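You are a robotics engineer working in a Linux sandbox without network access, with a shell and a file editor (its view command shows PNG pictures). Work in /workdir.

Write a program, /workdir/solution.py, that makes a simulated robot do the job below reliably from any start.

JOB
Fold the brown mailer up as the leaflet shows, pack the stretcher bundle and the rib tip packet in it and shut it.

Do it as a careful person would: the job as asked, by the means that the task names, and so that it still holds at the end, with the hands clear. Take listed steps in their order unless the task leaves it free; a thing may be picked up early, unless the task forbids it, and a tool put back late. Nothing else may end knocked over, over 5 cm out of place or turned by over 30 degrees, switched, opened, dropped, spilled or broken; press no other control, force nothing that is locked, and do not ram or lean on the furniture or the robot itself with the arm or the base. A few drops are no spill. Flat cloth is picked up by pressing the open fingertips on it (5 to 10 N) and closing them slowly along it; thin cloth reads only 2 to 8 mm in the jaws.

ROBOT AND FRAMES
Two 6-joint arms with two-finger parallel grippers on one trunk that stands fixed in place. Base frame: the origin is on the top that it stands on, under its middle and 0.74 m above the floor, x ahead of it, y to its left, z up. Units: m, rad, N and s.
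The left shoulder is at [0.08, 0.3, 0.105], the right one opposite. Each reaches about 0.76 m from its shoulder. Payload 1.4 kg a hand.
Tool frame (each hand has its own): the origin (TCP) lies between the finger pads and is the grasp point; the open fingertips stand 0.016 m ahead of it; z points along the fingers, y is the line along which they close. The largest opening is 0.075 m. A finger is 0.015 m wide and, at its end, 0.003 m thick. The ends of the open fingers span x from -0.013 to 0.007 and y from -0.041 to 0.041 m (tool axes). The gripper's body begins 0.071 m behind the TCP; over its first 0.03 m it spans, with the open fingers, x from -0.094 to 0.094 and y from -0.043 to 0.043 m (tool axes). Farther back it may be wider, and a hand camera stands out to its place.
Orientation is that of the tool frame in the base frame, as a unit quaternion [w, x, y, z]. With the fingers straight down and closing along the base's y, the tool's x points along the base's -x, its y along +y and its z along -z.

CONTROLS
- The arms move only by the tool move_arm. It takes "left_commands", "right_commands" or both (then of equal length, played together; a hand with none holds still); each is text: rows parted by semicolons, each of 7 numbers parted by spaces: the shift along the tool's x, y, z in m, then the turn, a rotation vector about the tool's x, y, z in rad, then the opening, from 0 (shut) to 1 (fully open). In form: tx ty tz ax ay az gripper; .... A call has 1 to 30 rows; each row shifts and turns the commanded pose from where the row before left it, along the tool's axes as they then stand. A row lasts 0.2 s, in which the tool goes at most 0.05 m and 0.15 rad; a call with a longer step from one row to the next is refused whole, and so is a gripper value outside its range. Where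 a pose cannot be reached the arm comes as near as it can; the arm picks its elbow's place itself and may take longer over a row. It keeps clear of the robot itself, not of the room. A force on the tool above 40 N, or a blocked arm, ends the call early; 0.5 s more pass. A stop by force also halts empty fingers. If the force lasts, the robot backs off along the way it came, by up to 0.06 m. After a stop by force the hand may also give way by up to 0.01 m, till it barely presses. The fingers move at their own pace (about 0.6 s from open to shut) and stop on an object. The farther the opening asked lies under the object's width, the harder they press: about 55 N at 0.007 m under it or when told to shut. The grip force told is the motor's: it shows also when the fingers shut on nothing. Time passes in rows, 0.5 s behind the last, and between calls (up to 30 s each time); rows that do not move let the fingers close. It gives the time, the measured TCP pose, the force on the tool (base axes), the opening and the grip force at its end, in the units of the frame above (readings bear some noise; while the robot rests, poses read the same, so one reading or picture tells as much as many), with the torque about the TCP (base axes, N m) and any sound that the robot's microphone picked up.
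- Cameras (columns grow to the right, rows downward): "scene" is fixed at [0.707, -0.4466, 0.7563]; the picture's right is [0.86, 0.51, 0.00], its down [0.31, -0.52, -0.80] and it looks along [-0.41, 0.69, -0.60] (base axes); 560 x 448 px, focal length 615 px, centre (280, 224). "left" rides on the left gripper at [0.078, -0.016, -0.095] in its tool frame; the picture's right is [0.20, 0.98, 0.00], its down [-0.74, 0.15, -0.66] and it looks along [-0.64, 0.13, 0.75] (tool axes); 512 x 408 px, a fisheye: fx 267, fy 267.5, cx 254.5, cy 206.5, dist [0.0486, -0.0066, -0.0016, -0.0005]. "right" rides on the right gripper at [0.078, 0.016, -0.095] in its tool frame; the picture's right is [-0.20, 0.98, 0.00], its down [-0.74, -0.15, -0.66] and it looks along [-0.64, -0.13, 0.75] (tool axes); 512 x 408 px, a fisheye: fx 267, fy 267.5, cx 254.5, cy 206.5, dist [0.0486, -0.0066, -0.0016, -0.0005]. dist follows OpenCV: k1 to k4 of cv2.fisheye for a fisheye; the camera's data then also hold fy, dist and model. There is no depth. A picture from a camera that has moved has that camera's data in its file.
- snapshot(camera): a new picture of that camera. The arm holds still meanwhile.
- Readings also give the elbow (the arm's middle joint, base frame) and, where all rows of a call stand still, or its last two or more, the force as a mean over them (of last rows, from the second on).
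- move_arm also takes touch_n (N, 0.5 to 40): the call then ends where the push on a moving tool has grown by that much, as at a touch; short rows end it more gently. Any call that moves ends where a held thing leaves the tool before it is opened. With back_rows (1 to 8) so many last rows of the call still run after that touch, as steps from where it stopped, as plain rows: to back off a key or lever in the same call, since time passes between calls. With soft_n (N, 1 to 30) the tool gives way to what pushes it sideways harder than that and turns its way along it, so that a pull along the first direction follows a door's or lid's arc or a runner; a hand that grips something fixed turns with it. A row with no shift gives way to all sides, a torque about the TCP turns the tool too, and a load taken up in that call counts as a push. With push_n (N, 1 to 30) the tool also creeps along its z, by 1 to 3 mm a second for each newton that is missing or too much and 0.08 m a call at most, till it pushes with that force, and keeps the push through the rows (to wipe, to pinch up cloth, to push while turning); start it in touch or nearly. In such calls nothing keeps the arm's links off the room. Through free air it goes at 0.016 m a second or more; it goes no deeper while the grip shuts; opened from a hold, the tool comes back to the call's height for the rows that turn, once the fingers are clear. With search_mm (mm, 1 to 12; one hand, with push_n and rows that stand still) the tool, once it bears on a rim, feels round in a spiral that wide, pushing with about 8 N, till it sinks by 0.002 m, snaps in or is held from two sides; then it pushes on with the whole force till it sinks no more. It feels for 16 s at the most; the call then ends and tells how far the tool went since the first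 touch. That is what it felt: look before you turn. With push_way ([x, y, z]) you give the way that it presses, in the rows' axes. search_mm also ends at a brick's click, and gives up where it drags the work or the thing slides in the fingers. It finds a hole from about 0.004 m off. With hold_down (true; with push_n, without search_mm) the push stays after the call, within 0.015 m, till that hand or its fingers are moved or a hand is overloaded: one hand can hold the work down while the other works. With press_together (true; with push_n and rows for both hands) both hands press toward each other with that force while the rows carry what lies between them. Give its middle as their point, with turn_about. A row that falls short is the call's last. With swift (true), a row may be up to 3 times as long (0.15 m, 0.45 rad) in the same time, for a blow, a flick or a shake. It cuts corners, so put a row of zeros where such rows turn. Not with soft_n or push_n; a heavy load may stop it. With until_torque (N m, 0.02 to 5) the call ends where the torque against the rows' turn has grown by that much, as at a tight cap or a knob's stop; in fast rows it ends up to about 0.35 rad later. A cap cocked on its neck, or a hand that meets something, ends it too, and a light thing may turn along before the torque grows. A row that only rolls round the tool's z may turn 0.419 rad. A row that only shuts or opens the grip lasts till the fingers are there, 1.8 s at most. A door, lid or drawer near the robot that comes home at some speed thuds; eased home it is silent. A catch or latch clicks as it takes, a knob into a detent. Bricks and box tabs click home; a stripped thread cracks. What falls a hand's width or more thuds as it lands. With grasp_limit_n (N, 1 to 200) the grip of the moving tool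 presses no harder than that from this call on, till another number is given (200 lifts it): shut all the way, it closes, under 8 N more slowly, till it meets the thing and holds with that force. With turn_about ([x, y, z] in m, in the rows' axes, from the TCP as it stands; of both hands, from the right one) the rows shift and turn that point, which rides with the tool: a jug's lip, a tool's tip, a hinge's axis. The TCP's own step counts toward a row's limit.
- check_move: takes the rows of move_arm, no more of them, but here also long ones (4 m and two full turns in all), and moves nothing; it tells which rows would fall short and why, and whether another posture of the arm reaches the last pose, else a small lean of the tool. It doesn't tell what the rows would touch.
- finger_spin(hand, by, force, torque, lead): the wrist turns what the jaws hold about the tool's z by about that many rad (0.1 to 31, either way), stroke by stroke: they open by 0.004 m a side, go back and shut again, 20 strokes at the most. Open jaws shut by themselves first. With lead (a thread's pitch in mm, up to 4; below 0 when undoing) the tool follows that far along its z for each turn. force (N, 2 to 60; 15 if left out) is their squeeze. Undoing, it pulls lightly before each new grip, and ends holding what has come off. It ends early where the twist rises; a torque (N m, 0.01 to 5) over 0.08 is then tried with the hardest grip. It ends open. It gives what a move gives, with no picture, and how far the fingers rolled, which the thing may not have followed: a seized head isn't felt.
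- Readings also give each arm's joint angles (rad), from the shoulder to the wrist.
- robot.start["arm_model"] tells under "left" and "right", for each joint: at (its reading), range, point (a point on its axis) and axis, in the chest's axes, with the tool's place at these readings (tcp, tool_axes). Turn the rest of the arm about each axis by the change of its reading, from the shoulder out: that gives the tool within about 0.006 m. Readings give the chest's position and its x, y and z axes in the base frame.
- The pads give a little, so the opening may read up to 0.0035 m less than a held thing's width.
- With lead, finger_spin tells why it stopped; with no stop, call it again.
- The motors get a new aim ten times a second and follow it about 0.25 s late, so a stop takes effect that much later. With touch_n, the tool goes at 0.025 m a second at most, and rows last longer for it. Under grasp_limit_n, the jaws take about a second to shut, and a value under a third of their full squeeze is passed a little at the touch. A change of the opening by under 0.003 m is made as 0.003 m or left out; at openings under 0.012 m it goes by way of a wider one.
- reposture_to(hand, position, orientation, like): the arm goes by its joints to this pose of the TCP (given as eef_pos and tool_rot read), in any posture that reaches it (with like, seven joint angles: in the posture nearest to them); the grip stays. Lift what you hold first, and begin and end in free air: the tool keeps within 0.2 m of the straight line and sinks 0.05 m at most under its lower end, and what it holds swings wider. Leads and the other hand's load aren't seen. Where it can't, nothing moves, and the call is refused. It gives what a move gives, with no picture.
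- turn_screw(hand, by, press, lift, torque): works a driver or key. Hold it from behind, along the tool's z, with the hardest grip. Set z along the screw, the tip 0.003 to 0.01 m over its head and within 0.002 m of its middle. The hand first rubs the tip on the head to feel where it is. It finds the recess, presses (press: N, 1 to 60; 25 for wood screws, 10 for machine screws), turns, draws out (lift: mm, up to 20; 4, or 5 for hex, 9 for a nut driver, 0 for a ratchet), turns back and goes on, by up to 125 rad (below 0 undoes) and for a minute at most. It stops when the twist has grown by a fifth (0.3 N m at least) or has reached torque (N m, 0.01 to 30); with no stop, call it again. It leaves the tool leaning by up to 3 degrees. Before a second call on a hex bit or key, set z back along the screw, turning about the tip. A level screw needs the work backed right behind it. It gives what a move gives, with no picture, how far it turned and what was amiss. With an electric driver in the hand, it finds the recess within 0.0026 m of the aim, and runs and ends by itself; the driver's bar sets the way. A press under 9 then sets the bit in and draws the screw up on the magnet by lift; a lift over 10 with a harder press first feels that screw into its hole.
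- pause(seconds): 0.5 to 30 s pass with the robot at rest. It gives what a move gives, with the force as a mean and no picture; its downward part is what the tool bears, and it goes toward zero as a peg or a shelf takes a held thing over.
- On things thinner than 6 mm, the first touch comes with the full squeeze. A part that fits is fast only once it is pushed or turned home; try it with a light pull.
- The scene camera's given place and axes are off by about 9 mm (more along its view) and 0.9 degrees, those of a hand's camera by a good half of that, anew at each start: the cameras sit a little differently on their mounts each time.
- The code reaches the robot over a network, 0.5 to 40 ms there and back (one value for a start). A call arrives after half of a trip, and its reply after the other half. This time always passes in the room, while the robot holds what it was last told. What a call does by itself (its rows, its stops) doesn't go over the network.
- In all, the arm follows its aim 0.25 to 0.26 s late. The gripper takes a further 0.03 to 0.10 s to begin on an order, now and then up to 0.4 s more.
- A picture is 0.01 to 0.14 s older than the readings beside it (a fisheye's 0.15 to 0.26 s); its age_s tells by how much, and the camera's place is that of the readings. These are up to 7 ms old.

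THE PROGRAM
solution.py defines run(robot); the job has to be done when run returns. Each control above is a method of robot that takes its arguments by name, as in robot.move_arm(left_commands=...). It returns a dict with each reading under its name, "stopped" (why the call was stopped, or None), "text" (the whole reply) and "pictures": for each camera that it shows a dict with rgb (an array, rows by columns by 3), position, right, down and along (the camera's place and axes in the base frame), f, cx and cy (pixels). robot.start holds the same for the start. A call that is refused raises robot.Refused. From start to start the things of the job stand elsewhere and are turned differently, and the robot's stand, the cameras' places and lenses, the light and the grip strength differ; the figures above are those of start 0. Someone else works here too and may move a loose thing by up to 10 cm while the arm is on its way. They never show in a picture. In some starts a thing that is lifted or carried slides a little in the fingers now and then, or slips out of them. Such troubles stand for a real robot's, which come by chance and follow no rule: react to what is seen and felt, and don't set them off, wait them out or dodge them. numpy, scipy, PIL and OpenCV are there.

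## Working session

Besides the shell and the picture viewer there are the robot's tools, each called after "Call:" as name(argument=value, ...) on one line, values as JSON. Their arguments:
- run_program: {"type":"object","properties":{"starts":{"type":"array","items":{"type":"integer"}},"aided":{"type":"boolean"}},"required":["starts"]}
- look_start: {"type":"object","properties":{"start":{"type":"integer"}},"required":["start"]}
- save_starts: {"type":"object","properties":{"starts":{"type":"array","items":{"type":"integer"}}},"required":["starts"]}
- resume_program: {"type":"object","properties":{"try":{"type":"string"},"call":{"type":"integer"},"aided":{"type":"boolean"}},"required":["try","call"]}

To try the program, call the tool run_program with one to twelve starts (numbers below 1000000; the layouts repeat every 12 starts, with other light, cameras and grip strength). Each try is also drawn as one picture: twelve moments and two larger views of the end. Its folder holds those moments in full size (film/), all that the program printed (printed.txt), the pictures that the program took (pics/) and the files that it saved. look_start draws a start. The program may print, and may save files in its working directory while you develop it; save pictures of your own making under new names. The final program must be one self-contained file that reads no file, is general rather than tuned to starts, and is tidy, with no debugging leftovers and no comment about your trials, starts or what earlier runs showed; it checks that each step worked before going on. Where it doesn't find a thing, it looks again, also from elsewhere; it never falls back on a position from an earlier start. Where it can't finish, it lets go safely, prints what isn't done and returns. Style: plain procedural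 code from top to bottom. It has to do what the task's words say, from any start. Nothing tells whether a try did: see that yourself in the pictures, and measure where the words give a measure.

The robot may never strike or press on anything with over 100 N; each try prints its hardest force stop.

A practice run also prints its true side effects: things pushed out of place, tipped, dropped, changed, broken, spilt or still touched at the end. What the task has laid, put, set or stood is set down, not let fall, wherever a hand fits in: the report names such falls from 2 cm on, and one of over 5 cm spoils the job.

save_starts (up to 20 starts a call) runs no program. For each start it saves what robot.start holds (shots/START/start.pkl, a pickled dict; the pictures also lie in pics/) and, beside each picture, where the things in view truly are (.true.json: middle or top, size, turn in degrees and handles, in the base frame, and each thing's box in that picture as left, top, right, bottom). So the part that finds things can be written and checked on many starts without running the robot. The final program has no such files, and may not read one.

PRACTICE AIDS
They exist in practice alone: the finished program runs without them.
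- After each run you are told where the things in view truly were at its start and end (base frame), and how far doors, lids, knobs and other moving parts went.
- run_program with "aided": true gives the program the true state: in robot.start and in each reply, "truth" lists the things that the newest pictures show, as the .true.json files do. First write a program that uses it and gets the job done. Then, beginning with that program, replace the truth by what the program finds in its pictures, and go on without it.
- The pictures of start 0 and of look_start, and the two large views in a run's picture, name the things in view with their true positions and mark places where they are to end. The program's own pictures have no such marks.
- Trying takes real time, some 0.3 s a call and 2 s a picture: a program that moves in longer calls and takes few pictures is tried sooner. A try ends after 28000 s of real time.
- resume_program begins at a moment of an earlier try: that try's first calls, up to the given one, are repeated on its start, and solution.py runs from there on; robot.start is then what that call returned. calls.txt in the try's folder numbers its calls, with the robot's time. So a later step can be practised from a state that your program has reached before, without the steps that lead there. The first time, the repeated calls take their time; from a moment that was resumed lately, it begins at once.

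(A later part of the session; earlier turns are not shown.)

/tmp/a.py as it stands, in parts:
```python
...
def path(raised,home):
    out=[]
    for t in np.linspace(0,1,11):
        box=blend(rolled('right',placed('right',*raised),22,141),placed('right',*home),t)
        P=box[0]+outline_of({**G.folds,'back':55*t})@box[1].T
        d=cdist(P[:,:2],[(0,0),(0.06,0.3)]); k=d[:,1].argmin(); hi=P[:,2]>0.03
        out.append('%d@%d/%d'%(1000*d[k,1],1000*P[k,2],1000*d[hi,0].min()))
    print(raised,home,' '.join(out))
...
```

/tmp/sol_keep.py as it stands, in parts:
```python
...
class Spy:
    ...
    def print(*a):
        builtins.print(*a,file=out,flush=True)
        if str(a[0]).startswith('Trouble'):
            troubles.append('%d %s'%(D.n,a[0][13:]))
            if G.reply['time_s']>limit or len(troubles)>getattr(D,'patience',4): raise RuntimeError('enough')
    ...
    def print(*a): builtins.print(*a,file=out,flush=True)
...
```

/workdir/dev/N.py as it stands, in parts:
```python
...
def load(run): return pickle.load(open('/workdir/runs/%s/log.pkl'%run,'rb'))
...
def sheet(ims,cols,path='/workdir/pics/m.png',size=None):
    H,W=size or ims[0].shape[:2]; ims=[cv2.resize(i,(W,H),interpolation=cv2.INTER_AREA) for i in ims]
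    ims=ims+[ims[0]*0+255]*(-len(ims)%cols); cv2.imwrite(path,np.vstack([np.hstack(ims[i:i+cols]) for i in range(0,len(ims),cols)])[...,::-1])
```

```bash
cd /workdir && cat src/80_lid.py
```

```text
# ---------------------------------------------------------------- the lid

def on_lid(h, grip=None, press=0.0):
    """The aim that pinches the upright lid across its flat wing."""
    return on_box(h, (-54, -62, 116), pointing(90, 42, 180), grip, -press * Z, tip=TIP)


def by_front_finger(h, point, opening, R, push=ZERO):
    """The aim that puts the fingertip nearer to the front wall at a point (mm)."""
    return on_box(h, point, R, opening / 75, push, tip=TIP + np.sign(R[0, 1]) * opening / 2000 * Y)


def tuck_way(h):
    """One finger pushes the tuck flap over; not far, since its spring is to hold the lid shut.

    The lid gives way to the push, so the finger goes ahead by a lead (mm)."""
    aims = []
    for angle, opening, lead in ((-30, 45, 0), (0, 45, 1), (25, 55, 8), (50, 66, 13), (75, 70, 10), (96, 70, 3),
                                 *((angle, 70, 0) for angle in range(104, 145, 8))):
        out, ahead = V(sind(angle), 0, cosd(angle)), V(cosd(angle), 0, -sind(angle))
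        push = np.interp(angle, (0, 25, 75), (0, 5, 4)) * ahead
        aims.append(by_front_finger(h, V(lead - 54, -35, 169.5) + 42 * out, opening, pointing(90, 52, 0), push))
    return aims


def tuck_angle(h, p, R):
    """How far the front fingertip of a tool pose has pushed the tuck flap over, with the lid upright."""
    c, B = G.box
    x, _, z = B.T @ (p + R @ (TIP + np.sign(B[:, 0] @ R[:, 1]) * width(h) / 2 * Y) - c) - V(-0.054, 0, 0.1695)
    print('   tuck angle %.0f r %.0f' % (deg(np.arctan2(x, z)) + 3, 1000 * np.hypot(x, z)))  # dbg
    return deg(np.arctan2(x, z)) + 3 if np.hypot(x, z) > 0.033 else 0


def wing_way(h):
    """The same for a wing, which is then pinched flat against the lid."""
    aims = []
    for angle, opening, lead in ((-28, 40, 0), (0, 40, 2), (25, 50, 10), (50, 60, 14), (75, 66, 13), (100, 62, 6),
                                 (120, 50, 0), (140, 35, 0), (160, 19, 0), (175, 0, 0)):
        out, ahead = V(sind(angle), -cosd(angle), 0), V(cosd(angle), sind(angle), 0)
        push = 12 * spring(max(angle, 0)) * ahead * [angle < 130, 1, 1]
        aims.append(by_front_finger(h, V(lead - 54, -89.4, 114) + 41 * out - 3 * ahead, opening, pointing(90, 42, 180), push))
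    return aims


def lid_point(lid, y, reach):
    """A point on the lid's outside, `reach` mm from its hinge."""
    return V(-54, y, 64.5) + Ry(rad(lid)) @ V(-1.5, 0, reach)


def astride(h, lid, opening, tilt, push):
    """The aim with the rear fingertip on the lid's outside and the other one beyond the tuck flap's crease."""
    R = Ry(rad(tilt)) @ pointing(90, 47, 0)
    return on_box(h, lid_point(lid, -15, 63), R, opening / 75, -push * Z, tip=TIP - np.sign(R[0, 1]) * opening / 2000 * Y)


def lid_place(h, heading, y=0.0):
    return placed(h, min(0.27, G.edge - 0.055), y, heading)


def fold_tuck(h):
    g = OTHER[h]
    work = [(g, holding(g)), (g, on_lid(g)), (g, backed(on_lid(g), 0.085)), *((h, aim) for aim in tuck_way(h)[::4])]
    set_down_at(g, find_place(lid_place(h, -15), work))
    take(g, lambda: on_lid(g, 0.9), distance=0.085)
    G.holder = g
    go(g, on_lid(g, press=8))
    st('lid held', g)
    swing(h, shifted(tuck_way(h)[0], 0.055 * Z))
    sight(h)
    way = tuck_way(h)
    go(h, way[0], step=0.02)
    go(h, *way[1:4], step=0.01)
    st('tuck', h)
    folded = follow(h, way[4:], lambda p, R: tuck_angle(h, p, R) > 112)
    go(h, *(aim._replace(force=ZERO) for aim in (way[6], way[4], way[3], way[2], backed(way[2], 0.02))), step=0.015)
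    G.folds['tuck'] = 60
    park(h)
    leave(g, 0.085)
    if not folded:
        raise Failed('the finger did not get round with the tuck flap')
    expect({'tuck': 60})


def fold_wing(h):
    g = OTHER[h]
    work = [(g, holding(g)), (h, beside(h, wing_way(h)[0], 45, 5)), *((h, aim) for aim in wing_way(h)[::3])]
    hold_at(g, find_place(lid_place(h, 20), work))
    swing(h, beside(h, wing_way(h)[0], 45, 5))
    sight(h)
    way = wing_way(h)
    go(h, way[0], step=0.02)
    st('behind', h)
    go(h, *way[1:7], step=0.01)
    st('wing', h)
    go(h, *way[7:], step=0.006)
    st('flat', h)
    pinched = width(h)
    go(h, *(aim._replace(force=aim.force / 4) for aim in way[-2:3:-1]), beside(h, way[4]._replace(force=ZERO), 45, 5), step=0.015)
    G.folds[h + ' wing'] = 89
    park(h)
    if not 0.005 < pinched < 0.012:
        raise Failed('the fingers have missed the wing')
    expect({h + ' wing': 89})


def on_tuck(h, lid, tuck, opening, radius=43, lead=0):
    """The aim with one fingertip on the tuck flap and the other one behind the lid; with a lead it pushes the lid too."""
    L, R = Ry(rad(lid)), Ry(rad(lid + tuck))
    point = lid_point(lid, -15, 105) + (1.5 + lead) * L @ X + R @ V(-2, 0, radius)
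    push = np.interp(tuck, (65, 110), (0, 3)) * R @ X + (lead > 0) * L @ V(1 + spring(lid) / 0.063, 0, -1.5)
    return by_front_finger(h, point, opening, Ry(rad(lid - 31)) @ pointing(90, 47, 0), push)


def lowering(h, lids, deepest=115):
    """The tuck flap goes ever deeper between the fingers as the lid comes down, which keeps the mailer on the table."""
    return [on_tuck(h, lid, np.interp(lid, (5, 52), (92, deepest)), 52 if lid < 40 else 49, lead=6) for lid in lids]


def lid_angle(h, p, R):
    """How far round the lid's hinge the rear fingertip of a tool pose is."""
    c, B = G.box
    x, _, z = B.T @ (p + R @ (TIP - np.sign(B[:, 0] @ R[:, 1]) * width(h) / 2 * Y) - c) - V(-0.054, 0, 0.0645)
    print('   lid angle %.0f r %.0f' % (deg(np.arctan2(x, z)) + 1.5, 1000 * np.hypot(x, z)))  # dbg
    return deg(np.arctan2(x, z)) + 1.5


def allow_for_sliding(lid):
    """Look whether the mailer has slid under the hand on its lid; as that hides much of it, only a clear shift counts."""
    box = G.box
    G.folds.update(lid=lid, tuck=110)
    if not observe('lid', 'tuck') or not 0.01 < gap_between(box, G.box)[0] < 0.05:
        G.box = box


def lower_lid(h):
    """Take lid and tuck flap between the fingertips, bend the flap in and bring its end down behind the front wall."""
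    def is_in(p, R):
        return lid_angle(h, p, R) > 67

    swing(h, shifted(on_tuck(h, G.folds['lid'], 50, 60, 47), 0.03 * Z))
    sight(h, 'tuck')
    lids = np.linspace(G.folds['lid'], np.clip(G.folds['lid'], 4, 34), 4)
    go(h, *(on_tuck(h, *step) for step in zip(lids, (50, 65, 80, 92), (60, 60, 60, 56), (47, 47, 46, 44))), step=0.008)
    st('arc', h)
    follow(h, lowering(h, np.arange(lids[-1] + 4, 45, 6)))
    allow_for_sliding(42)
    for deepest in (115, 123, 130):
        if follow(h, lowering(h, (46, 52, 58, 62, 65, 65), deepest), is_in):
            return
        allow_for_sliding(62)
        if is_in(*tool(h)):
            return
    raise Failed('the lid did not come down')


def shut_lid(h):
    g = OTHER[h]
    if G.folds['lid'] < 65:
        work = [(g, holding(g)), (h, on_tuck(h, 0, 50, 60)), (h, *lowering(h, [65])), (h, astride(h, 91, 70, 0, 0))]
        set_down_at(g, find_place(lid_place(h, -2, 0.035), work))
        lower_lid(h)
        way = [astride(h, 70, 49, 29, 5), astride(h, 72, 50, 20, 6)]
    else:
        swing(h, shifted(astride(h, 60, 70, 0, 0), 0.03 * Z))
        way = []
    way += [astride(h, *step) for step in ((74, 58, 10, 6), (78, 66, 0, 7), (85, 70, 0, 8), (91, 70, 0, 10), (91, 70, 0, 14), (91, 70, 0, 18))]
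    follow(h, way, lambda p, R: lid_angle(h, p, R) > 99)
    go(h, *(astride(h, lid, 70, 0, 0) for lid in (88, 70, 45)), shifted(astride(h, 45, 70, 0, 0), 0.08 * Z), step=0.012)
    G.folds.update(lid=20, tuck=60)         # the way home has to pass a lid that sprang open, too
    park(h)
    G.reply = G.robot.pause(seconds=3)
    G.folds.update(lid=90, tuck=90)
    find_mailer('lid')
    if G.folds['lid'] < 74:
        G.folds['tuck'] = 60
        raise Failed('the lid does not stay shut')
```

```bash
cd /workdir && sed -n '/^def find_table_edge/,/^def /p;/^def from_above/,/^def /p' src/30_see.py; grep -n "^def " src/20_box.py src/30_see.py src/60_sides.py | cut -d: -f3- | tr '\n' ' '; awk '/== 9 /,0' runs/091_start70/log.txt | cut -c1-230 | head -50
```

```text
def from_above(view, height=0.0, cell=0.0025):
    """The picture redrawn as a map of a level plane, and each of its cells' places."""
    x, y = np.meshgrid(np.arange(-0.2, 0.65, cell), np.arange(-0.8, 0.85, cell), indexing='ij')
    points = np.stack([x, y, np.full_like(x, height)], -1)
    return sample(view.rgb, project(view, points)), points


FINGER_RIM = np.array([(7, 15, -33), (7, 6.6, -14), (7, 3.7, 1), (7, 2.4, 9), (6, 1.9, 14.5), (5, 1.2, 15.9),
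                       (4, 0.3, 15.6), (-4, 0, 15.3), (-9.5, 0, 11), (-13, 0, 6.8), (-21, 0, -3), (-30, 0, -15.5)]) / 1000


def find_mount(h, camera):
def find_table_edge(view, y):
    """How far ahead the table's green top ends at a place along its edge, which may run a little askew."""
    rgb, points = from_above(view)
    green = points[cv2.erode(np.uint8((redness(rgb) < -0.04) & (rgb[..., 1] > rgb[..., 2])), np.ones((3, 3))) > 0]
    if len(green) < 1000:
        raise Failed('the table is not in view')
    ends = [green[:, 0] + slope * (y - green[:, 1]) for slope in np.linspace(-0.07, 0.07, 29)]
    ends = [(np.sum(x > np.sort(x)[-30] - 0.006), np.sort(x)[-30]) for x in ends]
    return max(ends)[1] + 0.0025


def search_blank(view, headings=range(0, 360, 3), near=None):
def cut_panels(): def panel_poses(box, folds): def inside(outline, points): def rim_points(step=0.004): def first_hit(poses, eye, rays): def mailer_balls(): def good_balls(name): def things_in_the_way(): def placed(h, x, y, heading): def on_box(h, point, R, grip=None, force=ZERO, torque=ZERO, tip=ZERO, box=None): def project(view, points): def sample(image, pixels): def view_of(camera, pose=None): def look(name): def redness(rgb): def tan(rgb): def unhidden(view, points): def from_above(view, height=0.0, cell=0.0025): def find_mount(h, camera): def softened(errors, scale): def find_table_edge(view, y): def search_blank(view, headings=range(0, 360, 3), near=None): def rim_in_room(poses, index): def trace_outline(view, poses, span): def hangs_on(name, hinge): def fit_mailer(view, box, folds, doubt=ON_TABLE, loose={}, spans=(16, 10, 6, 4, 3), h=None): def outline_of(folds): def silhouette(view, box, outline): def card_in(view): def search_pose(view, card): def rim_score(view, box, folds, hinge): def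 search_folds(view, card, box, folds, names): def levelled(box): def locate(camera, names, tilted): def observe(*names, tilted=False): def expect(folds): def sight(h, *names, tilted=False): def pointing(heading, elevation, roll): def ear_way(h, wall): def holding(g, box=None, press=8.0): def hold_at(g, box): def set_down_at(g, box): def beside(h, aim, out, up): def fold_ear(h, wall): def roll_aim(h, x, y, z, opening, elevation, tilt, *push): def side_place(h): def fold_ears(h): def lift_flap(h): def tip_on_box(h): def on_wall(h, y, z, opening, push=0): def squeeze(h): def seat_tabs(h): def on_far_ear(h, angle, grip=None, press=0.0): def roll_way(h): def rolling_work(h): def square_back(g): def roll_flap(h): def lock_side(h): 275 == 9 the second good done t=646 box 268,-28,0 th 29 |fw=90? bw=89? Lfe=90? Lbe=90? Low=90? Lwt=82? Liw=97? Rfe=90 Rbe=90 Row=90 Rwt=84 Riw=95
   place [  0. -10.   0.] -5 -14
   278 R 163/205 m0.04 moved 4 err [0 4 0] 0.7  dq [-0.2 -0.2 -0.1 -0.  -0.1  0.3]
279 before pinch box 268,-28,0 th 29 | | r tip [ 58 -45  37] err [ 3 -2  5] 1deg w37.4
   282 S 288/329 m0.07 moved 13 err [3 0 0] -0.7 
   286 S 363/405 m0.06 moved 1 err [2 0 0] -0.6 
   288 R 116/136 m0.13 moved 7 err [-3  4  0] -0.7  dq [-0.3 -0.2 -0.3 -0.9 -0.  -0.1]
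289 before pinch box 280,-12,0 th 11 |fw=91 | r tip [-52 -61 117] err [2 1 1] 0deg w67.3
Trouble with the tuck flap: the right hand has no hold of the card.
290 FAILED box 282,-11,0 th 12 |fw=91 bw=90 l=4 Lfe=90? Lbe=90? Low=90? Lwt=82? Liw=97? Rfe=90 Rbe=90 Row=90 Rwt=84 Riw=95 Rlw=2 | l tip [ 59 525 113] err [-1  2 -2] 1deg w29.5 | r tip [-52 -61 117] err [2 1 1] 0deg w33.7
  ! 294 stopped stopped in row 8 (right hand): the held thing left the tool; the commanded pose is now the measured one
  ! 295 heard thud, thud
   297 S NOT FOUND 0/1 m1.00 0/1 m1.00 0/1 m0.61 0/1 m1.00 0/1 m0.60
   299 L NOT FOUND 0/1 m0.83 0/1 m0.83 4/12 m0.01
   302 R NOT FOUND 0/1 m0.96 0/1 m0.96 0/1 m0.47
   305 L 88/120 m0.03 moved 207 err [-40 359   0] -9.0  dq [ 0.2 -0.2 -0.2 -0.9 -0.2 -4. ]
   place [  0. -10.   0.] -5 -14
   308 R NOT FOUND 0/1 m0.77 0/1 m0.77 0/1 m0.28
   309 S NOT FOUND 11/15 m0.68 86/119 m0.68 8/16 m0.44
Trouble with the tuck flap: the mailer is not where it should be.
309 FAILED box 460,-217,0 th 3 |fw=91? bw=90? l=-3? Lfe=90? Lbe=90? Low=90? Lwt=82? Liw=97? Rfe=90? Rbe=90? Row=90? Rwt=84? Riw=95? Rlw=2? | l tip [-217  352  114] err [-1 -3 -1] 1deg w74.9 | r tip [ 56 -86  93] err [-1 -3  4] 1de
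   315 S NOT FOUND 12/15 m0.68 87/119 m0.68 6/18 m0.44 85/123 m0.63 10/18 m0.44
   317 L NOT FOUND 15/24 m0.08 21/27 m0.08 0/1 m0.01
   320 R NOT FOUND 34/44 m0.85 38/51 m0.84 22/44 m0.39
   323 L 50/66 m0.00 moved 4 err [-45 359   0] -5.4  dq [ 0.1 -0.1 -0.2 -0.9 -0.3 -1.4]
   place [  0. -10.   0.] -5 -14
   327 R NOT FOUND 0/1 m0.78 0/1 m0.78 5/19 m0.36
   328 S NOT FOUND 11/18 m0.71 11/17 m0.71 10/16 m0.44
Trouble with the tuck flap: the mailer is not where it should be.
step[0]; attempt(*step); save('%d %s'%(k,step[0]))
                   ~~~~~~~^^^^^^^
  File "solution.py", line 2010, in attempt
    print('Trouble with %s: %s.' % (what, trouble))
    ~~~~~^^^^^^^^^^^^^^^^^^^^^^^^^^^^^^^^^^^^^^^^^^
  File "solution.py", line 2082, in print
    if G.reply['time_s']>limit or len(troubles)>getattr(D,'patience',4): raise RuntimeError('enough')
                                                                         ^^^^^^^^^^^^^^^^^^^^^^^^^^^^
RuntimeError: enough

328 FAILED box 460,-217,0 th 3 |fw=91? bw=90? l=-3? Lfe=90? Lbe=90? Low=90? Lwt=82? Liw=97? Rfe=90? Rbe=90? Row=90? Rwt=84? Riw=95? Rlw=2? | l tip [-187  366  111] err [ 2 -1 -4] 1deg w74.9 | r tip [ 59 -87  90] err [ 2 -4  1] 1de
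```

```bash
cd /workdir && ls runs/091_start109 runs/091_start109/pics; cat dev/N.py | head -60
```

```text
runs/091_start109:
calls.txt
film
film.png
log.pkl
log.txt
pics
printed.txt
solution.py

runs/091_start109/pics:
000_left.json
000_left.png
000_right.json
000_right.png
000_scene.json
000_scene.png
003_scene.json
003_scene.png
import glob,json,pickle
for _f in sorted(glob.glob('/workdir/src/[1-8]*.py'))+['/workdir/dev/dbg.py']: exec(compile(open(_f).read(),_f,'exec'))
def load(run): return pickle.load(open('/workdir/runs/%s/log.pkl'%run,'rb'))
G.goods={}
def restore(s):
    G.__dict__.update(s['state']); G.aim={h:Aim(*a) for h,a in G.aim.items()}; D.truth=s['truth']; n=s['name']
    if n=='scene': return view_of(s['camera'],G.scene)
    (p,R),(sh,t)=tool(n),G.mount[n]; return view_of(s['camera'],(p+R@sh,R@t))
def overlay(view,box,folds,scale=1,col=(255,0,255),im=None):
    if im is None: im=cv2.resize(view.camera['rgb'],None,fx=scale,fy=scale,interpolation=cv2.INTER_CUBIC)
    for k,(p,R) in panel_poses(box,folds).items():
        o=PANELS[k].outline; pts=np.vstack([np.linspace(a,b,12) for a,b in zip(o,np.roll(o,-1,0))])
        uv=(project(view,np.column_stack([pts,np.full(len(pts),CARD/2)])@R.T+p)+0.5)*scale-0.5
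        for a,b in zip(uv[:-1],uv[1:]):
            if max(np.abs(a).max(),np.abs(b).max())<700*scale: cv2.line(im,tuple((a*16).astype(int)),tuple((b*16).astype(int)),col,1,cv2.LINE_AA,4)
    return im
def sheet(ims,cols,path='/workdir/pics/m.png',size=None):
    H,W=size or ims[0].shape[:2]; ims=[cv2.resize(i,(W,H),interpolation=cv2.INTER_AREA) for i in ims]
    ims=ims+[ims[0]*0+255]*(-len(ims)%cols); cv2.imwrite(path,np.vstack([np.hstack(ims[i:i+cols]) for i in range(0,len(ims),cols)])[...,::-1])
```

```bash
cd /workdir && cat > dev/c18.py <<'E'
import sys; sys.path.insert(0,'/workdir/dev')
from N import *
a=cv2.imread('/workdir/runs/091_start109/pics/003_scene.png')[...,::-1]
ims=[a]
L=load('091_start70'); 
print([(s['n'],s['name']) for s in L['shots'] if 280<=s['n']<=300])
ims+=[s['camera']['rgb'] for s in L['shots'] if 286<=s['n']<=288]
import os
print(sorted(os.listdir('/workdir/runs/091_start70/film')))
sheet(ims,3,size=(448,560))
E
python3 dev/c18.py; grep -n "def redness" -A12 src/30_see.py; sed -n 288,297p runs/091_start70/calls.txt | cut -c1-200
```

```text
[(282, 'scene'), (286, 'scene'), (288, 'right'), (297, 'scene'), (299, 'left')]
['00_0s.png', '01_50s.png', '02_107s.png', '03_151s.png', '04_252s.png', '05_392s.png', '06_448s.png', '07_546s.png', '08_583s.png', '09_660s.png', '10_786s.png', '11_788s.png']
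39:def redness(rgb):
40-    """Above zero for card, below for the green table."""
41-    return (rgb[..., 0] - rgb[..., 1]) / (rgb.sum(-1) + 30)
42-
43-
44-def tan(rgb):
45-    """About 0.2 for card, 0 for anything grey and -0.15 for the table, give or take the camera's tint."""
46-    r, g, b = np.moveaxis(rgb, -1, 0)
47-    r = np.where(r > 243, np.maximum(r, 2 * g - b), r)      # in bright light the red is cut off first
48-    return (2 * r - g - b) / (r + g + b + 30)
49-
50-
51-def unhidden(view, points):
288 674.7 s snapshot
289 677.4 s move_arm
290 678.8 s move_arm
291 679.5 s reposture_to
292 681.2 s move_arm
293 682.6 s move_arm
294 686.0 s move_arm
295 689.7 s move_arm
296 690.5 s reposture_to
297 690.5 s snapshot
```

View /workdir/pics/m.png

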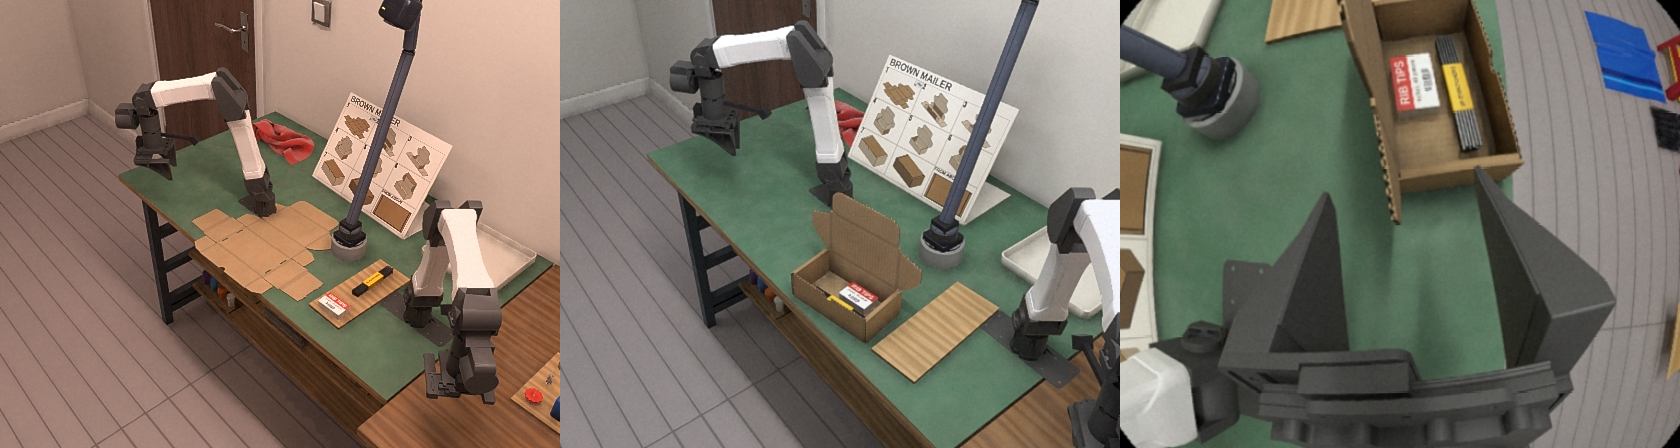

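```bash
cd /workdir && cat dev/dbg.py | cut -c1-260; cat dev/x2.py; for s in 70 82 106 118 61; do n=$(grep -B3 "lid held" runs/091_start$s/log.txt | grep "before pinch" | tail -1 | cut -d' ' -f1); echo $s $n; sed -n "${n},$((n+2))p" runs/091_start$s/calls.txt | tr '\n' ';'; echo; done
```

```text
# ---- practice wrapper (never in the final program)
import pickle, traceback
D=SimpleNamespace(shown={},n=0,truth={},log=[],shots=[])
SHORT={'front':'fw','back':'bw','lid':'l','tuck':'lt','front ear':'fe','back ear':'be','outer':'ow','top':'wt','inner':'iw','wing':'lw'}
LONG={'front':'front wall','back':'back wall','lid':'lid','tuck':'tuck flap','front ear':'front ear','back ear':'back ear','outer':'outer wall','top':'wall top','inner':'inner wall','wing':'lid wing'}
def tname(k):
    s,_,r=k.partition(' ')
    return 'brown mailer '+(OTHER[s]+' '+LONG[r] if s in SIDE else LONG.get(k,''))
def sname(k):
    s,_,r=k.partition(' '); return s[0].upper()+SHORT[r] if s in SIDE else SHORT[k]
def note(r):
    for t in r.get('truth') or []: D.truth[t['name']]=dict(t,n=D.n)
def strip(r): return {k:v for k,v in r.items() if k not in('pictures',)}
class Spy:
    def __init__(s,r): s.r=r; s.start=r.start; s.Refused=r.Refused; note(r.start)
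    def __getattr__(s,name):
        def f(**k):
            D.n+=1; r=getattr(s.r,name)(**k); note(r)
            if name=='snapshot':
                c=k['camera']; D.shots.append(dict(n=D.n,name=c,camera=r['pictures'][c],truth=dict(D.truth),state=state(),tag=getattr(D,'tag',''),obs=getattr(D,'obs',None)))
            else:
                D.log.append(dict(n=D.n,name=name,r=strip(r),command=dict(getattr(G,'command',{})),truth=dict(D.truth)))
                for kk,v in r.items():
                    if v and ('reach' in kk or kk=='stopped' or 'sound' in kk or 'heard' in kk): print('  !',D.n,kk,str(v)[:160])
            return r
        return f
def state(): return pickle.loads(pickle.dumps({k:(strip(v) if k=='reply' else {h:tuple(a) for h,a in v.items()} if k=='aim' else None if k=='carried' else v) for k,v in G.__dict__.items() if k!='robot'}))
def true_box():
    m=D.truth['brown mailer']; R=Rz(rad(m['yaw']-90)); A=[];B=[]
    for k in ('front','back','lid','tuck','left outer','right outer','left top','right top','left inner','right inner'):
        t=D.truth.get(tname(k))
        if t and t.get('n')==m.get('n'): A.append(t['axis']); B.append(PANELS[k].axis)
    if m['tilt']>0 and len(A)>1 and np.linalg.matrix_rank(np.array(B))>1: R=Rotation.align_vectors(A,B)[0].as_matrix()
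    p=V(*m['centre'])-R@V(0,0,0.0015)+getattr(G,'dbg_shift',0)
    if m['centre'][2]<0.0025: p[2]=0
    return p,R
def true_folds(): return {k:D.truth[tname(k)]['now'] for k in PANELS if k!='bottom' and tname(k) in D.truth}
def use_truth(): G.box=true_box(); G.folds=true_folds()
def st(tag='',*hands):
    s='%d %s'%(D.n,tag)
    if D.truth:
        c,B=true_box(); s+=' box %d,%d,%d th %.0f'%(*(1000*c).round(),heading_of(B))+(' pitch %.0f roll %.0f'%(-deg(B[2,0]),deg(B[2,1])) if B[2,2]<0.9998 else '')+' |'
        s+=' '.join('%s=%.0f%s'%(sname(k),a,'?'*(D.truth[tname(k)].get('n',0)<D.n)) for k,a in true_folds().items() if abs(a)>1.5 and (tag.startswith('==') or tag=='FAILED' or abs(a-D.shown.get(k,0))>1.5))
        D.shown.update({k:a for k,a in true_folds().items() if abs(a-D.shown.get(k,0))>1.5})
    for h in hands:
        p,R=tool(h); c,B=G.box or (ZERO,np.eye(3)); a=G.aim[h]
        s+=' | %s tip %s err %s %.0fdeg w%.1f'%(h[0],(B.T@(p+R@TIP-c)*1000).round().astype(int),(B.T@(p-a.p)*1000).round().astype(int),deg(np.linalg.norm(turn_of(R@a.R.T))),1000*width(h))
    print(s)
def chk():
    c,B=true_box(); print('   est err mm',((G.box[0]-c)*1000).round(1),'deg',deg(turn_of(G.box[1]@B.T)).round(1))
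def dbg_good(name,h,hold,way,pose):
    print(name,h,hold,way,(1000*(pose[0]-D.truth[name]['centre']-G.dbg_shift)).round(1) if name in D.truth else '')
def info():
    G.dbg_shift=0
    if D.truth: chk(); G.dbg_shift=(G.box[0]-true_box()[0])*[1,1,0]
    print('edge',round(G.edge,3),G.first,G.parking,[deg(G.offset[h]).round(1).tolist() for h in SIDE])
def save(tag):
    pickle.dump(dict(state(),n=D.n,truth=D.truth),open('s%d.pkl'%D.n,'wb')); st('== '+tag+' done t=%.0f'%G.reply['time_s'])
def practice(robot,first=0,last=99,resume=None,extra=[],limit=1500):
    global print
    import builtins
    out=open('log.txt','w'); troubles=[]
    def print(*a):
        builtins.print(*a,file=out,flush=True)
        if str(a[0]).startswith('Trouble'):
            troubles.append('%d %s'%(D.n,a[0][13:]))
            if G.reply['time_s']>limit or len(troubles)>getattr(D,'patience',4): raise RuntimeError('enough')
    robot=Spy(robot); D.live=True; end='all done'
    try:
        if resume:
            if '*' in resume:
                import glob
                resume=[f[14:-4] for f in sorted(glob.glob('/workdir/runs/%s.pkl'%resume)) for r in [pickle.load(open(f,'rb'))['reply']] if abs(r['time_s']-robot.start['time_s'])<0.3 and np.allclose(r['left_eef_pos']+r['right_eef_pos'],list(robot.start['left_e
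            s=pickle.load(open('/workdir/runs/%s.pkl'%resume,'rb')); D.n=s.pop('n'); D.truth={**s.pop('truth'),**D.truth}; G.__dict__.update(s); G.robot=robot
            G.aim={h:Aim(*a) for h,a in G.aim.items()}; G.parking=s.get('parking',dict(left=50,right=50))
        else:
            D.tag='start'; wake(robot); calibrate(); info(); find_goods(); save('start')
        for k,step in list(enumerate(steps()))[first:last]:
            D.tag=step[0]; attempt(*step); save('%d %s'%(k,step[0]))
        for step in extra: D.tag=step.__name__; step(); save(D.tag)
    except Exception as e: print(traceback.format_exc()[-500:]); st('FAILED','left','right'); end='FAILED in %s: %r'%(D.tag,e)
    finally: builtins.print(end,D.n,troubles); pickle.dump(dict(log=D.log,shots=D.shots),open('log.pkl','wb'))

_locate=locate
def locate(camera,names,tilted):
    """vision, compared with the truth"""
    D.obs=(camera,names,tilted); before=G.box
    f=_locate(camera,names,tilted); D.obs=None
    if not getattr(D,'live',False): return f
    s='   %d %s'%(D.n,camera[0].upper())+(' %d/%d m%.2f'%(f.support,f.traced,f.missing) if f else ' NOT FOUND '+' '.join('%d/%d m%.2f'%(f.support,f.traced,f.missing) for f in D.tries))
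    if f: s+=' moved %.0f'%(1000*np.linalg.norm(G.box[0]-before[0]))
    if f and D.truth:
        c,B=true_box(); F=true_folds()
        s+=' err %s %.1f '%(((G.box[0]-c)*1000).round().astype(int),deg(turn_of(G.box[1]@B.T))[2])+' '.join('%s%+.0f'%(sname(n),G.folds[n]-v) for n,v in F.items() if abs(G.folds[n]-v)>(3 if n in names else 9))
    if f and camera in SIDE: s+=' dq %s'%deg(f.offset).round(1)
    print(s); return f
def rewind(robot,run,call):
    """the state right after a call in the middle of a step"""
    L=pickle.load(open('/workdir/runs/%s/log.pkl'%run,'rb')); s=[s for s in L['shots'] if s['n']<=call][-1]
    G.__dict__.update(s['state']); G.aim={h:Aim(*a) for h,a in G.aim.items()}; G.parking=s['state'].get('parking',dict(left=50,right=50))
    if s['obs']:
        class Still:
            def snapshot(self,camera): return dict(pictures={camera:s['camera']})
        G.robot=Still(); f=_locate(*s['obs'])
        if f and s['name'] in SIDE: G.offset[s['name']]=G.offset[s['name']]+f.offset
    e=[e for e in L['log'] if e['n']<=call][-1]; G.reply=e['r']; G.command=dict(e['command']); G.robot=robot; D.n=call; D.truth={**e['truth'],**D.truth}
    for h in SIDE:
        if np.linalg.norm(G.command[h][0]-s['state']['command'][h][0])>1e-4: G.aim[h]=Aim(*tool(h))
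def trial(robot,run,call,*jobs):
    global print
    import builtins
    out=open('log.txt','w')
    def print(*a): builtins.print(*a,file=out,flush=True)
    robot=Spy(robot); rewind(robot,run,call); D.live=True; D.tag='trial'
    try:
        for job in jobs: job()
    except Exception as e: print(traceback.format_exc()[-500:]); st('FAILED','left','right')
    finally: pickle.dump(dict(log=D.log,shots=D.shots),open('log.pkl','wb'))
def v1():
    h='right'; G.grip[h]=0; wall=tip_on_box(h)[1]; D.patience=3
    go(h, on_wall(h, wall, 28, 0), step=0.01); set_grip(h, 0.22, grasp_limit_n=200)
    go(h, on_wall(h, wall, 31, 23), on_wall(h, wall, 88, 24), step=0.02)
    G.folds.update({h + ' outer': 51, h + ' top': 52, h + ' inner': 63}); st('FAILED',h)
    let_go(); find_mailer(*steps()[4][3]); attempt(*steps()[4]); save('4')
def run(robot): trial(robot,'083_start163',183,v1)
70

82 288
288 699.2 s move_arm;289 700.3 s move_arm;290 701.1 s move_arm;
106 288
288 685.8 s move_arm;289 686.9 s move_arm;290 687.6 s move_arm;
118 298
298 704.5 s move_arm;299 705.6 s move_arm;300 706.4 s move_arm;
61 302
302 722.7 s move_arm;303 723.8 s move_arm;304 724.5 s move_arm;sed: -e expression #1, char 1: unknown command: ','
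```

```bash
cd /workdir && sed -n 1,62p src/30_see.py; grep -n "redness(\|tan(" src/*.py | grep -v arctan
```

```text
# ---------------------------------------------------------------- seeing

def project(view, points):
    """Pixel places of points in the base frame."""
    cam = view.camera
    x, y, z = np.moveaxis((points - view.p) @ view.R, -1, 0)
    if 'dist' not in cam:
        z = np.maximum(z, 1e-3)
        return np.stack([cam['cx'] + cam['f'] * x / z, cam['cy'] + cam['f'] * y / z], -1)
    r = np.hypot(x, y) + 1e-12
    angle = np.arctan2(r, z)
    bent = angle * np.polyval([*cam['dist'][::-1], 1], np.minimum(angle, 1.45) ** 2) + 10 * (angle > 1.45)
    return np.stack([cam['cx'] + cam['f'] * bent * x / r, cam['cy'] + cam['fy'] * bent * y / r], -1)


def sample(image, pixels):
    if not pixels.size:
        return np.zeros(pixels.shape[:2] + image.shape[2:])
    pixels = pixels.astype(np.float32)
    return cv2.remap(image, pixels[..., 0], pixels[..., 1], cv2.INTER_LINEAR, borderValue=0)


def view_of(camera, pose=None):
    """A picture with its camera's place; without a pose, the one that the robot tells."""
    p, R = pose or (np.array(camera['position']), np.column_stack([camera['right'], camera['down'], camera['along']]))
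    arms = np.vstack([fine_balls(h, read_joints(h) + G.offset[h], width(h) / 0.075) for h in SIDE])
    return SimpleNamespace(camera=camera, p=p, R=R, rgb=cv2.GaussianBlur(camera['rgb'].astype(np.float32), (0, 0), 0.7),
                           arms=arms[np.linalg.norm(arms[:, :3] - p, axis=1) > arms[:, 3] + 0.02])


def look(name):
    camera = G.robot.snapshot(camera=name)['pictures'][name]
    if name == 'scene':
        return view_of(camera, G.scene)
    (p, R), (shift, turn) = tool(name), G.mount[name]
    return view_of(camera, (p + R @ shift, R @ turn))


def redness(rgb):
    """Above zero for card, below for the green table."""
    return (rgb[..., 0] - rgb[..., 1]) / (rgb.sum(-1) + 30)


def tan(rgb):
    """About 0.2 for card, 0 for anything grey and -0.15 for the table, give or take the camera's tint."""
    r, g, b = np.moveaxis(rgb, -1, 0)
    r = np.where(r > 243, np.maximum(r, 2 * g - b), r)      # in bright light the red is cut off first
    return (2 * r - g - b) / (r + g + b + 30)


def unhidden(view, points):
    """Which points no arm covers."""
    rays, middles = unit(points - view.p), view.arms[:, :3] - view.p
    along = np.clip(rays @ middles.T, 0, np.linalg.norm(points - view.p, axis=1)[:, None] - 0.01)
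    return (np.linalg.norm(along[..., None] * rays[:, None] - middles, axis=-1) > view.arms[:, 3]).all(1)


def from_above(view, height=0.0, cell=0.0025):
    """The picture redrawn as a map of a level plane, and each of its cells' places."""
    x, y = np.meshgrid(np.arange(-0.2, 0.65, cell), np.arange(-0.8, 0.85, cell), indexing='ij')
    points = np.stack([x, y, np.full_like(x, height)], -1)
    return sample(view.rgb, project(view, points)), points
src/30_see.py:39:def redness(rgb):
src/30_see.py:44:def tan(rgb):
src/30_see.py:114:    green = points[cv2.erode(np.uint8((redness(rgb) < -0.04) & (rgb[..., 1] > rgb[..., 2])), np.ones((3, 3))) > 0]
src/30_see.py:126:    red = redness(rgb)
src/30_see.py:168:    colour, light, shown = tan(profile), np.log(profile + 10), profile.sum(-1) > 25
src/30_see.py:245:    colour = tan(view.rgb)
src/60_sides.py:16:    hinge = V(s * (54 + height / np.tan(rad(G.folds[wall]))), -97.3, height)
```

```bash
cd /workdir && sed -n 120,345p src/30_see.py
```

```text
def search_blank(view, headings=range(0, 360, 3), near=None):
    """The flat blank's pose, to a few mm, and how well it fits (1 at best)."""
    cell = 0.005
    rgb, points = from_above(view, cell=cell)
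    red = redness(rgb)
    score = cv2.copyMakeBorder((red > 0.03).astype(np.float32) - (red < -0.03), 64, 64, 64, 64, cv2.BORDER_CONSTANT)
    best = (-2, None)
    for heading in headings:
        shape = np.zeros((129, 129), np.uint8)
        for panel in PANELS.values():
            corners = (panel.outline @ Rz(rad(heading))[:2, :2].T / cell + 64)[:, ::-1]
            cv2.fillPoly(shape, [np.round(corners * 16).astype(np.int32)], 1, shift=4)
        pattern = 2.0 * shape - cv2.dilate(shape, np.ones((11, 11), np.uint8))
        fits = cv2.matchTemplate(score, pattern.astype(np.float32), cv2.TM_CCORR) / np.abs(pattern).sum()
        if near is not None:
            fits[np.linalg.norm(points - near, axis=-1) > 0.08] = -1
        if fits.max() > best[0]:
            best = fits.max(), (points[np.unravel_index(fits.argmax(), fits.shape)], Rz(rad(heading)))
    return best[1], best[0]


def rim_in_room(poses, index):
    p, R = (np.array(column)[RIM_PANEL[index]] for column in zip(*poses.values()))
    return np.einsum('nij,nj->ni', R, RIM_POINT[index]) + p, np.einsum('nij,nj->ni', R, RIM_OUT[index]), R[:, :, 2]


def trace_outline(view, poses, span):
    """Where the mailer's outline shows, within `span` pixels of where it is expected.

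    Gives the rim points' numbers, their steps to the card's corner, the pixels found and the ways outward."""
    points, out, normal = rim_in_room(poses, slice(None))
    away = unit(np.cross(np.cross(normal, out), points - view.p))
    away *= np.sign((away * out).sum(1))[:, None]
    corner = np.sign((away * normal).sum(1))[:, None] * normal * CARD / 2
    points = points + corner
    free = unhidden(view, points)
    for gap in (0.001, 0.005):
        free &= first_hit(poses, view.p, unit(points + gap * away - view.p))[0] < 0
    index = np.nonzero(free)[0]
    points, away = points[index], away[index]
    pixels = project(view, points)
    along = unit(project(view, points + 0.001 * np.cross(away, unit(points - view.p))) - pixels)
    across = along[:, ::-1] * [-1, 1]
    across *= np.sign(((project(view, points + 0.001 * away) - pixels) * across).sum(1))[:, None]
    steps = np.arange(-span - 3, span + 3.01, 0.5)
    profile = sample(view.rgb, pixels[:, None] + steps[:, None] * across[:, None])
    colour, light, shown = tan(profile), np.log(profile + 10), profile.sum(-1) > 25
    card = np.median(colour[shown[:, 0], 0]) - 0.1 if shown[:, 0].any() else 1
    drop = np.linalg.norm(light[:, 4:-8] - light[:, 8:-4], axis=-1) * shown[:, 12:]
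    drop *= (colour[:, :-12] > card) & (colour[:, 12:] < card - 0.03)
    peak = drop.argmax(1)
    good = (drop.max(1) > 0.15) & (peak > 0) & (peak < drop.shape[1] - 1)
    a, b, c = (drop[good, peak[good] + k] for k in (-1, 0, 1))
    offset = steps[6:-6][peak[good]] + 0.5 * np.clip(0.5 * (a - c) / (a - 2 * b + c - 1e-9), -0.5, 0.5)
    return index[good], corner[index[good]], pixels[good] + offset[:, None] * across[good], across[good]


def hangs_on(name, hinge):
    return name is not None and (name == hinge or hangs_on(PANELS[name].parent, hinge))


ON_TABLE = V(0.03, 0.03, 0.001, 0.004, 0.004, 0.2)      # how far a pose may be off: m and rad
NEAR = V(0.005, 0.005, 0.001, 0.004, 0.004, 0.03)
HELD = V(0.004, 0.004, 0.003, 0.015, 0.015, 0.025)
ANYWHERE = V(0.02, 0.02, 0.02, 0.08, 0.08, 0.08)
JOINT_PLAY = rad(V(0.4, 0.4, 0.4, 0.8, 0.8, 1.5))


def fit_mailer(view, box, folds, doubt=ON_TABLE, loose={}, spans=(16, 10, 6, 4, 3), h=None):
    """Refine the mailer's pose, and the folds named in `loose` (with their doubt in degrees), on its outline.

    With the hand that took the picture, its joints' offsets are refined too."""
    prior = np.diag(9 / np.r_[doubt, JOINT_PLAY, rad(list(loose.values()))] ** 2)
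    swings = np.array([[hangs_on(name, hinge) for hinge in loose] for name in PANELS], float)
    change, pivots, axes = np.zeros(len(prior)), np.zeros((6, 3)), np.zeros((6, 3))

    def state():
        return ((box[0] + change[:3], turned(change[3:6]) @ box[1]),
                {**folds, **{name: folds.get(name, 0) + deg(a) for name, a in zip(loose, change[12:])}})

    for span in spans:
        index, corner, edge, across = trace_outline(view, panel_poses(*state()), span)
        for _ in range(3 * (len(index) > 10)):
            poses = panel_poses(*state())
            if h:
                pivots, axes, p, R = links(h, read_joints(h) + G.offset[h] + change[6:12])
                view.p, view.R = p + R @ G.mount[h][0], R @ G.mount[h][1]
            points = rim_in_room(poses, index)[0] + corner
            pixels = project(view, points)
            slope = np.column_stack([((project(view, points + 1e-5 * e) - pixels) * across).sum(1) / 1e-5 for e in np.eye(3)])
            columns = [slope, np.cross(points - poses['bottom'][0], slope)]
            columns += [np.cross(slope, points - pivot) @ axis for pivot, axis in zip(pivots, axes)]
            for k, name in enumerate(loose):
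                p, R = poses[name]
                columns.append(np.cross(points - p - R @ PANELS[name].point, slope) @ R @ PANELS[name].axis * swings[RIM_PANEL[index], k])
            slopes, errors = np.column_stack(columns), ((pixels - edge) * across).sum(1)
            weighed = slopes.T / (1 + (errors / max(0.7, span / 4)) ** 2)
            change -= np.linalg.solve(weighed @ slopes + prior, weighed @ errors + prior @ change)
    if len(index) <= 10:
        return SimpleNamespace(box=box, folds=folds, support=0, traced=1)
    box, folds = state()
    return SimpleNamespace(box=box, folds=folds, support=int((np.abs(errors) < 1.2).sum()), traced=len(errors),
                           offset=change[6:12], spread=np.linalg.inv(weighed @ slopes + prior))


def outline_of(folds):
    return rim_in_room(panel_poses((ZERO, np.eye(3)), folds), slice(None))[0]


def silhouette(view, box, outline):
    shape = np.zeros(view.rgb.shape[:2], np.uint8)
    pixels = np.int32(np.clip(np.round(project(view, box[0] + outline @ box[1].T)), -3000, 3000))
    for k in range(len(PANELS)):
        cv2.fillPoly(shape, [pixels[RIM_PANEL == k]], 1)
    return shape > 0


def card_in(view):
    """For each pixel 1 if it has the card's colour, -1 if not, and 0 where glare, an arm or the board may hide it."""
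    clear, others = np.uint8(view.rgb[..., :2].min(-1) < 243), np.vstack([view.arms, G.board * [1, 1, 1, 1.5]])
    for ball in others[(others[:, :3] - view.p) @ view.R[:, 2] > 0.02]:
        size = 1.15 * view.camera['f'] * np.arcsin(ball[3] / np.linalg.norm(ball[:3] - view.p))
        cv2.circle(clear, np.int32(project(view, ball[:3])).tolist(), int(size + 2), 0, -1)
    colour = tan(view.rgb)
    card = np.median(np.r_[colour[silhouette(view, G.box, outline_of(G.folds)) & (clear > 0) & (colour > 0.1)], 0.2])
    return np.clip((colour - card + 0.1) / 0.03, -1, 1) * clear


def search_pose(view, card):
    """The pose near the last known one in which the mailer's silhouette covers the most card."""
    outline, best = outline_of(G.folds), G.box
    for step, reach in ((0.03, 4), (0.012, 2), (0.005, 1)):
        shifts = step * np.arange(-reach, reach + 1)
        best = max(((best[0] + V(x, y, 0), Rz(5 * turn) @ best[1]) for x, y, turn in itertools.product(shifts, repeat=3)),
                   key=lambda box: card[silhouette(view, box, outline)].sum())
    return best


def rim_score(view, box, folds, hinge):
    """How many more points on the cut rim of what hangs on a hinge show as an edge than do not."""
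    poses = panel_poses(box, folds)
    points, out, normal = rim_in_room(poses, RIM_CUT & np.array([hangs_on(name, hinge) for name in PANELS])[RIM_PANEL])
    pixels, distance = project(view, points), np.linalg.norm(points - view.p, axis=1)
    across = unit(project(view, points + 0.001 * np.cross(normal, out)) - pixels)[:, ::-1] * [-1, 1]
    profile = sample(view.rgb, pixels[:, None] + np.arange(-2.5, 3)[:, None] * across[:, None])
    shown = unhidden(view, points) & (first_hit(poses, view.p, unit(points - view.p))[1] > distance - 0.006)
    contrast = np.ptp(np.log(profile[shown & (profile.sum(-1).min(1) > 25)] + 10), axis=1).max(-1)
    return np.clip((contrast - 0.15) / 0.05, -1, 1).sum()


def search_folds(view, card, box, folds, names):
    """The folds, with those named set to another angle where the silhouette and the edges call for it."""
    def worth(name, angle):
        tried = {**folds, name: angle}
        return (weight * card[silhouette(view, box, outline_of(tried))].sum() + rim_score(view, box, tried, name)
                - min(26, 0.8 * abs(angle - folds[name])))

    weight = 3e4 * (np.linalg.norm(box[0] - view.p) / view.camera['f']) ** 2
    for name in names:
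        folds = {**folds, name: max((folds[name], *range(-15, 100, 4)), key=lambda angle: worth(name, angle))}
    return folds


def levelled(box):
    return box[0] * [1, 1, 0], Rz(rad(heading_of(box[1])))


def locate(camera, names, tilted):
    """The best fit of the mailer to a new picture, with the named folds open to doubt; None if it is no good."""
    h, view = camera if camera in SIDE else None, look(camera)
    card, place = card_in(view), (view.p, view.R)
    doubt = HELD if tilted else NEAR if h else ON_TABLE
    loose = {name: 8 if name in names else 3 if tilted or G.folds[name] > 5 else 0.7 for name in list(PANELS)[1:]}

    def fit(box, folds):
        view.p, view.R = place
        found = fit_mailer(view, box, folds, doubt, loose, (30, 22, 15, 10, 6, 4, 3)[2 * (not h):], h)
        within = card[silhouette(view, found.box, outline_of(found.folds))]
        found.missing = (within < -0.5).sum() / (1 + np.count_nonzero(within))
        found.good = found.support > max(30, found.traced / 2) and found.missing < 0.25
        view.p, view.R = place
        return found

    def best():
        return max(tries, key=lambda f: f.support * (1 - f.missing) * (1 + f.good) * (1 + 0.1 * (f is tries[0])))

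    tries = [fit(G.box, G.folds)]
    if not tilted:
        tries += [fit(tries[0].box, tries[0].folds), fit(search_pose(view, card), G.folds)]
    found = best()
    if names and not h:
        tries += [fit(f.box, search_folds(view, card, f.box, f.folds, names)) for f in tries[1:]]
        found = fit(best().box, search_folds(view, card, best().box, best().folds, names))
        found = found if found.good else best()
    D.tries = tries  # dbg
    if found.good:
        G.box = found.box if tilted else levelled(found.box)
        G.folds.update({name: found.folds[name] for name in names})
        return found


def observe(*names, tilted=False):
    """Bring the mailer's pose and some folds up to date, if the scene camera sees enough of it."""
    return locate('scene', names, tilted)


def expect(folds):
    """Check that some folds have come to rest near the given angles."""
    G.folds.update(folds)
    observe(*folds)
    for name, angle in folds.items():
        if G.folds[name] < angle - 25:
            raise Failed('the fold of the %s has not held' % name)


def sight(h, *names, tilted=False):
    """Look with a hand that hovers near the mailer, and set right both its own place and the mailer's.

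    What it sees far from where it is expected, the scene camera has to decide."""
    box, folds = G.box, dict(G.folds)
    found = locate(h, names, tilted)
    shift, turn = gap_between(box, G.box)
    if found and shift < 0.025 and turn < 9:
        return set_offset(h, G.offset[h] + found.offset)
```

```bash
cd /workdir && cat > dev/c19.py <<'E'
import sys; sys.path.insert(0,'/workdir/dev')
from N import *
for run,n in (('091_start70',290),('091_start82',289)):
    L=load(run)
    for e in L['log']:
        if n-1<=e['n']<=n+(4 if n==290 else 0):
            r=e['r']; print(e['n'],r['time_s'],{k[6:]:r[k] for k in r if k.startswith('right_') and k[6:] in('eef_pos','contact_force','moment','width','gripper_force')},r['stopped'])
L=load('091_start70'); print([e for e in L['log'] if e['n']==290][0]['r']['text'][:300])
E
python3 dev/c19.py; ls shots | wc -l; ls -d runs/*_start*/pics/000_scene.png | sed 's/.*start//;s/\/.*//' | sort -un | wc -l
```

```text
289 677.4 {'eef_pos': [0.2329, -0.0914, 0.1273], 'contact_force': [3.8, -1.3, 0.9], 'moment': [0.03, 0.07, 0.02], 'width': 0.0673, 'gripper_force': 0.0} None
290 678.8 {'eef_pos': [0.2327, -0.0909, 0.1268], 'contact_force': [3.4, -2.0, 1.1], 'moment': [-0.05, -0.01, 0.0], 'width': 0.0337, 'gripper_force': 56.9} None
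291 679.5 {'eef_pos': [0.2327, -0.0909, 0.1268], 'contact_force': [1.7, -1.5, 0.7], 'moment': [-0.05, 0.05, 0.0], 'width': 0.0337, 'gripper_force': 56.2} None
292 681.2 {'eef_pos': [0.233, -0.0908, 0.1271], 'contact_force': [0.0, -1.6, 0.8], 'moment': [0.06, 0.07, 0.0], 'width': 0.0344, 'gripper_force': 3.2} None
293 682.6 {'eef_pos': [0.2379, -0.1312, 0.1642], 'contact_force': [-2.1, 2.8, -1.7], 'moment': [0.0, 0.05, -0.04], 'width': 0.034, 'gripper_force': 2.6} None
294 686.0 {'eef_pos': [0.3876, -0.2088, 0.2393], 'contact_force': [0.7, -1.5, 0.1], 'moment': [0.14, 0.08, 0.07], 'width': 0.0338, 'gripper_force': 1.0} stopped in row 8 (right hand): the held thing left the tool; the commanded pose is now the measured one
288 699.2 {'eef_pos': [0.2315, -0.0974, 0.131], 'contact_force': [2.1, -1.1, 0.8], 'moment': [0.02, 0.03, 0.04], 'width': 0.0672, 'gripper_force': 0.2} None
289 700.3 {'eef_pos': [0.2315, -0.0963, 0.1309], 'contact_force': [2.3, -1.0, 0.8], 'moment': [0.04, 0.01, -0.03], 'width': 0.002, 'gripper_force': 56.7} None
time_s: 678.8
left_eef_pos: [0.2359, 0.5158, 0.1319]
left_tool_rot: [-0.017, -0.376, 0.926, 0.013]
left_contact_force: [1.1, 1.4, 0.1]
left_mean force: [0.95, 0.71, -0.03]
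left_moment: [0.06, 0.03, 0.05]
left_width: 0.0295
left_gripper_force: 0.1
left_joint angles: [-0.852, 0.206, 0.0, 1.573, 1.381,
92
82
```

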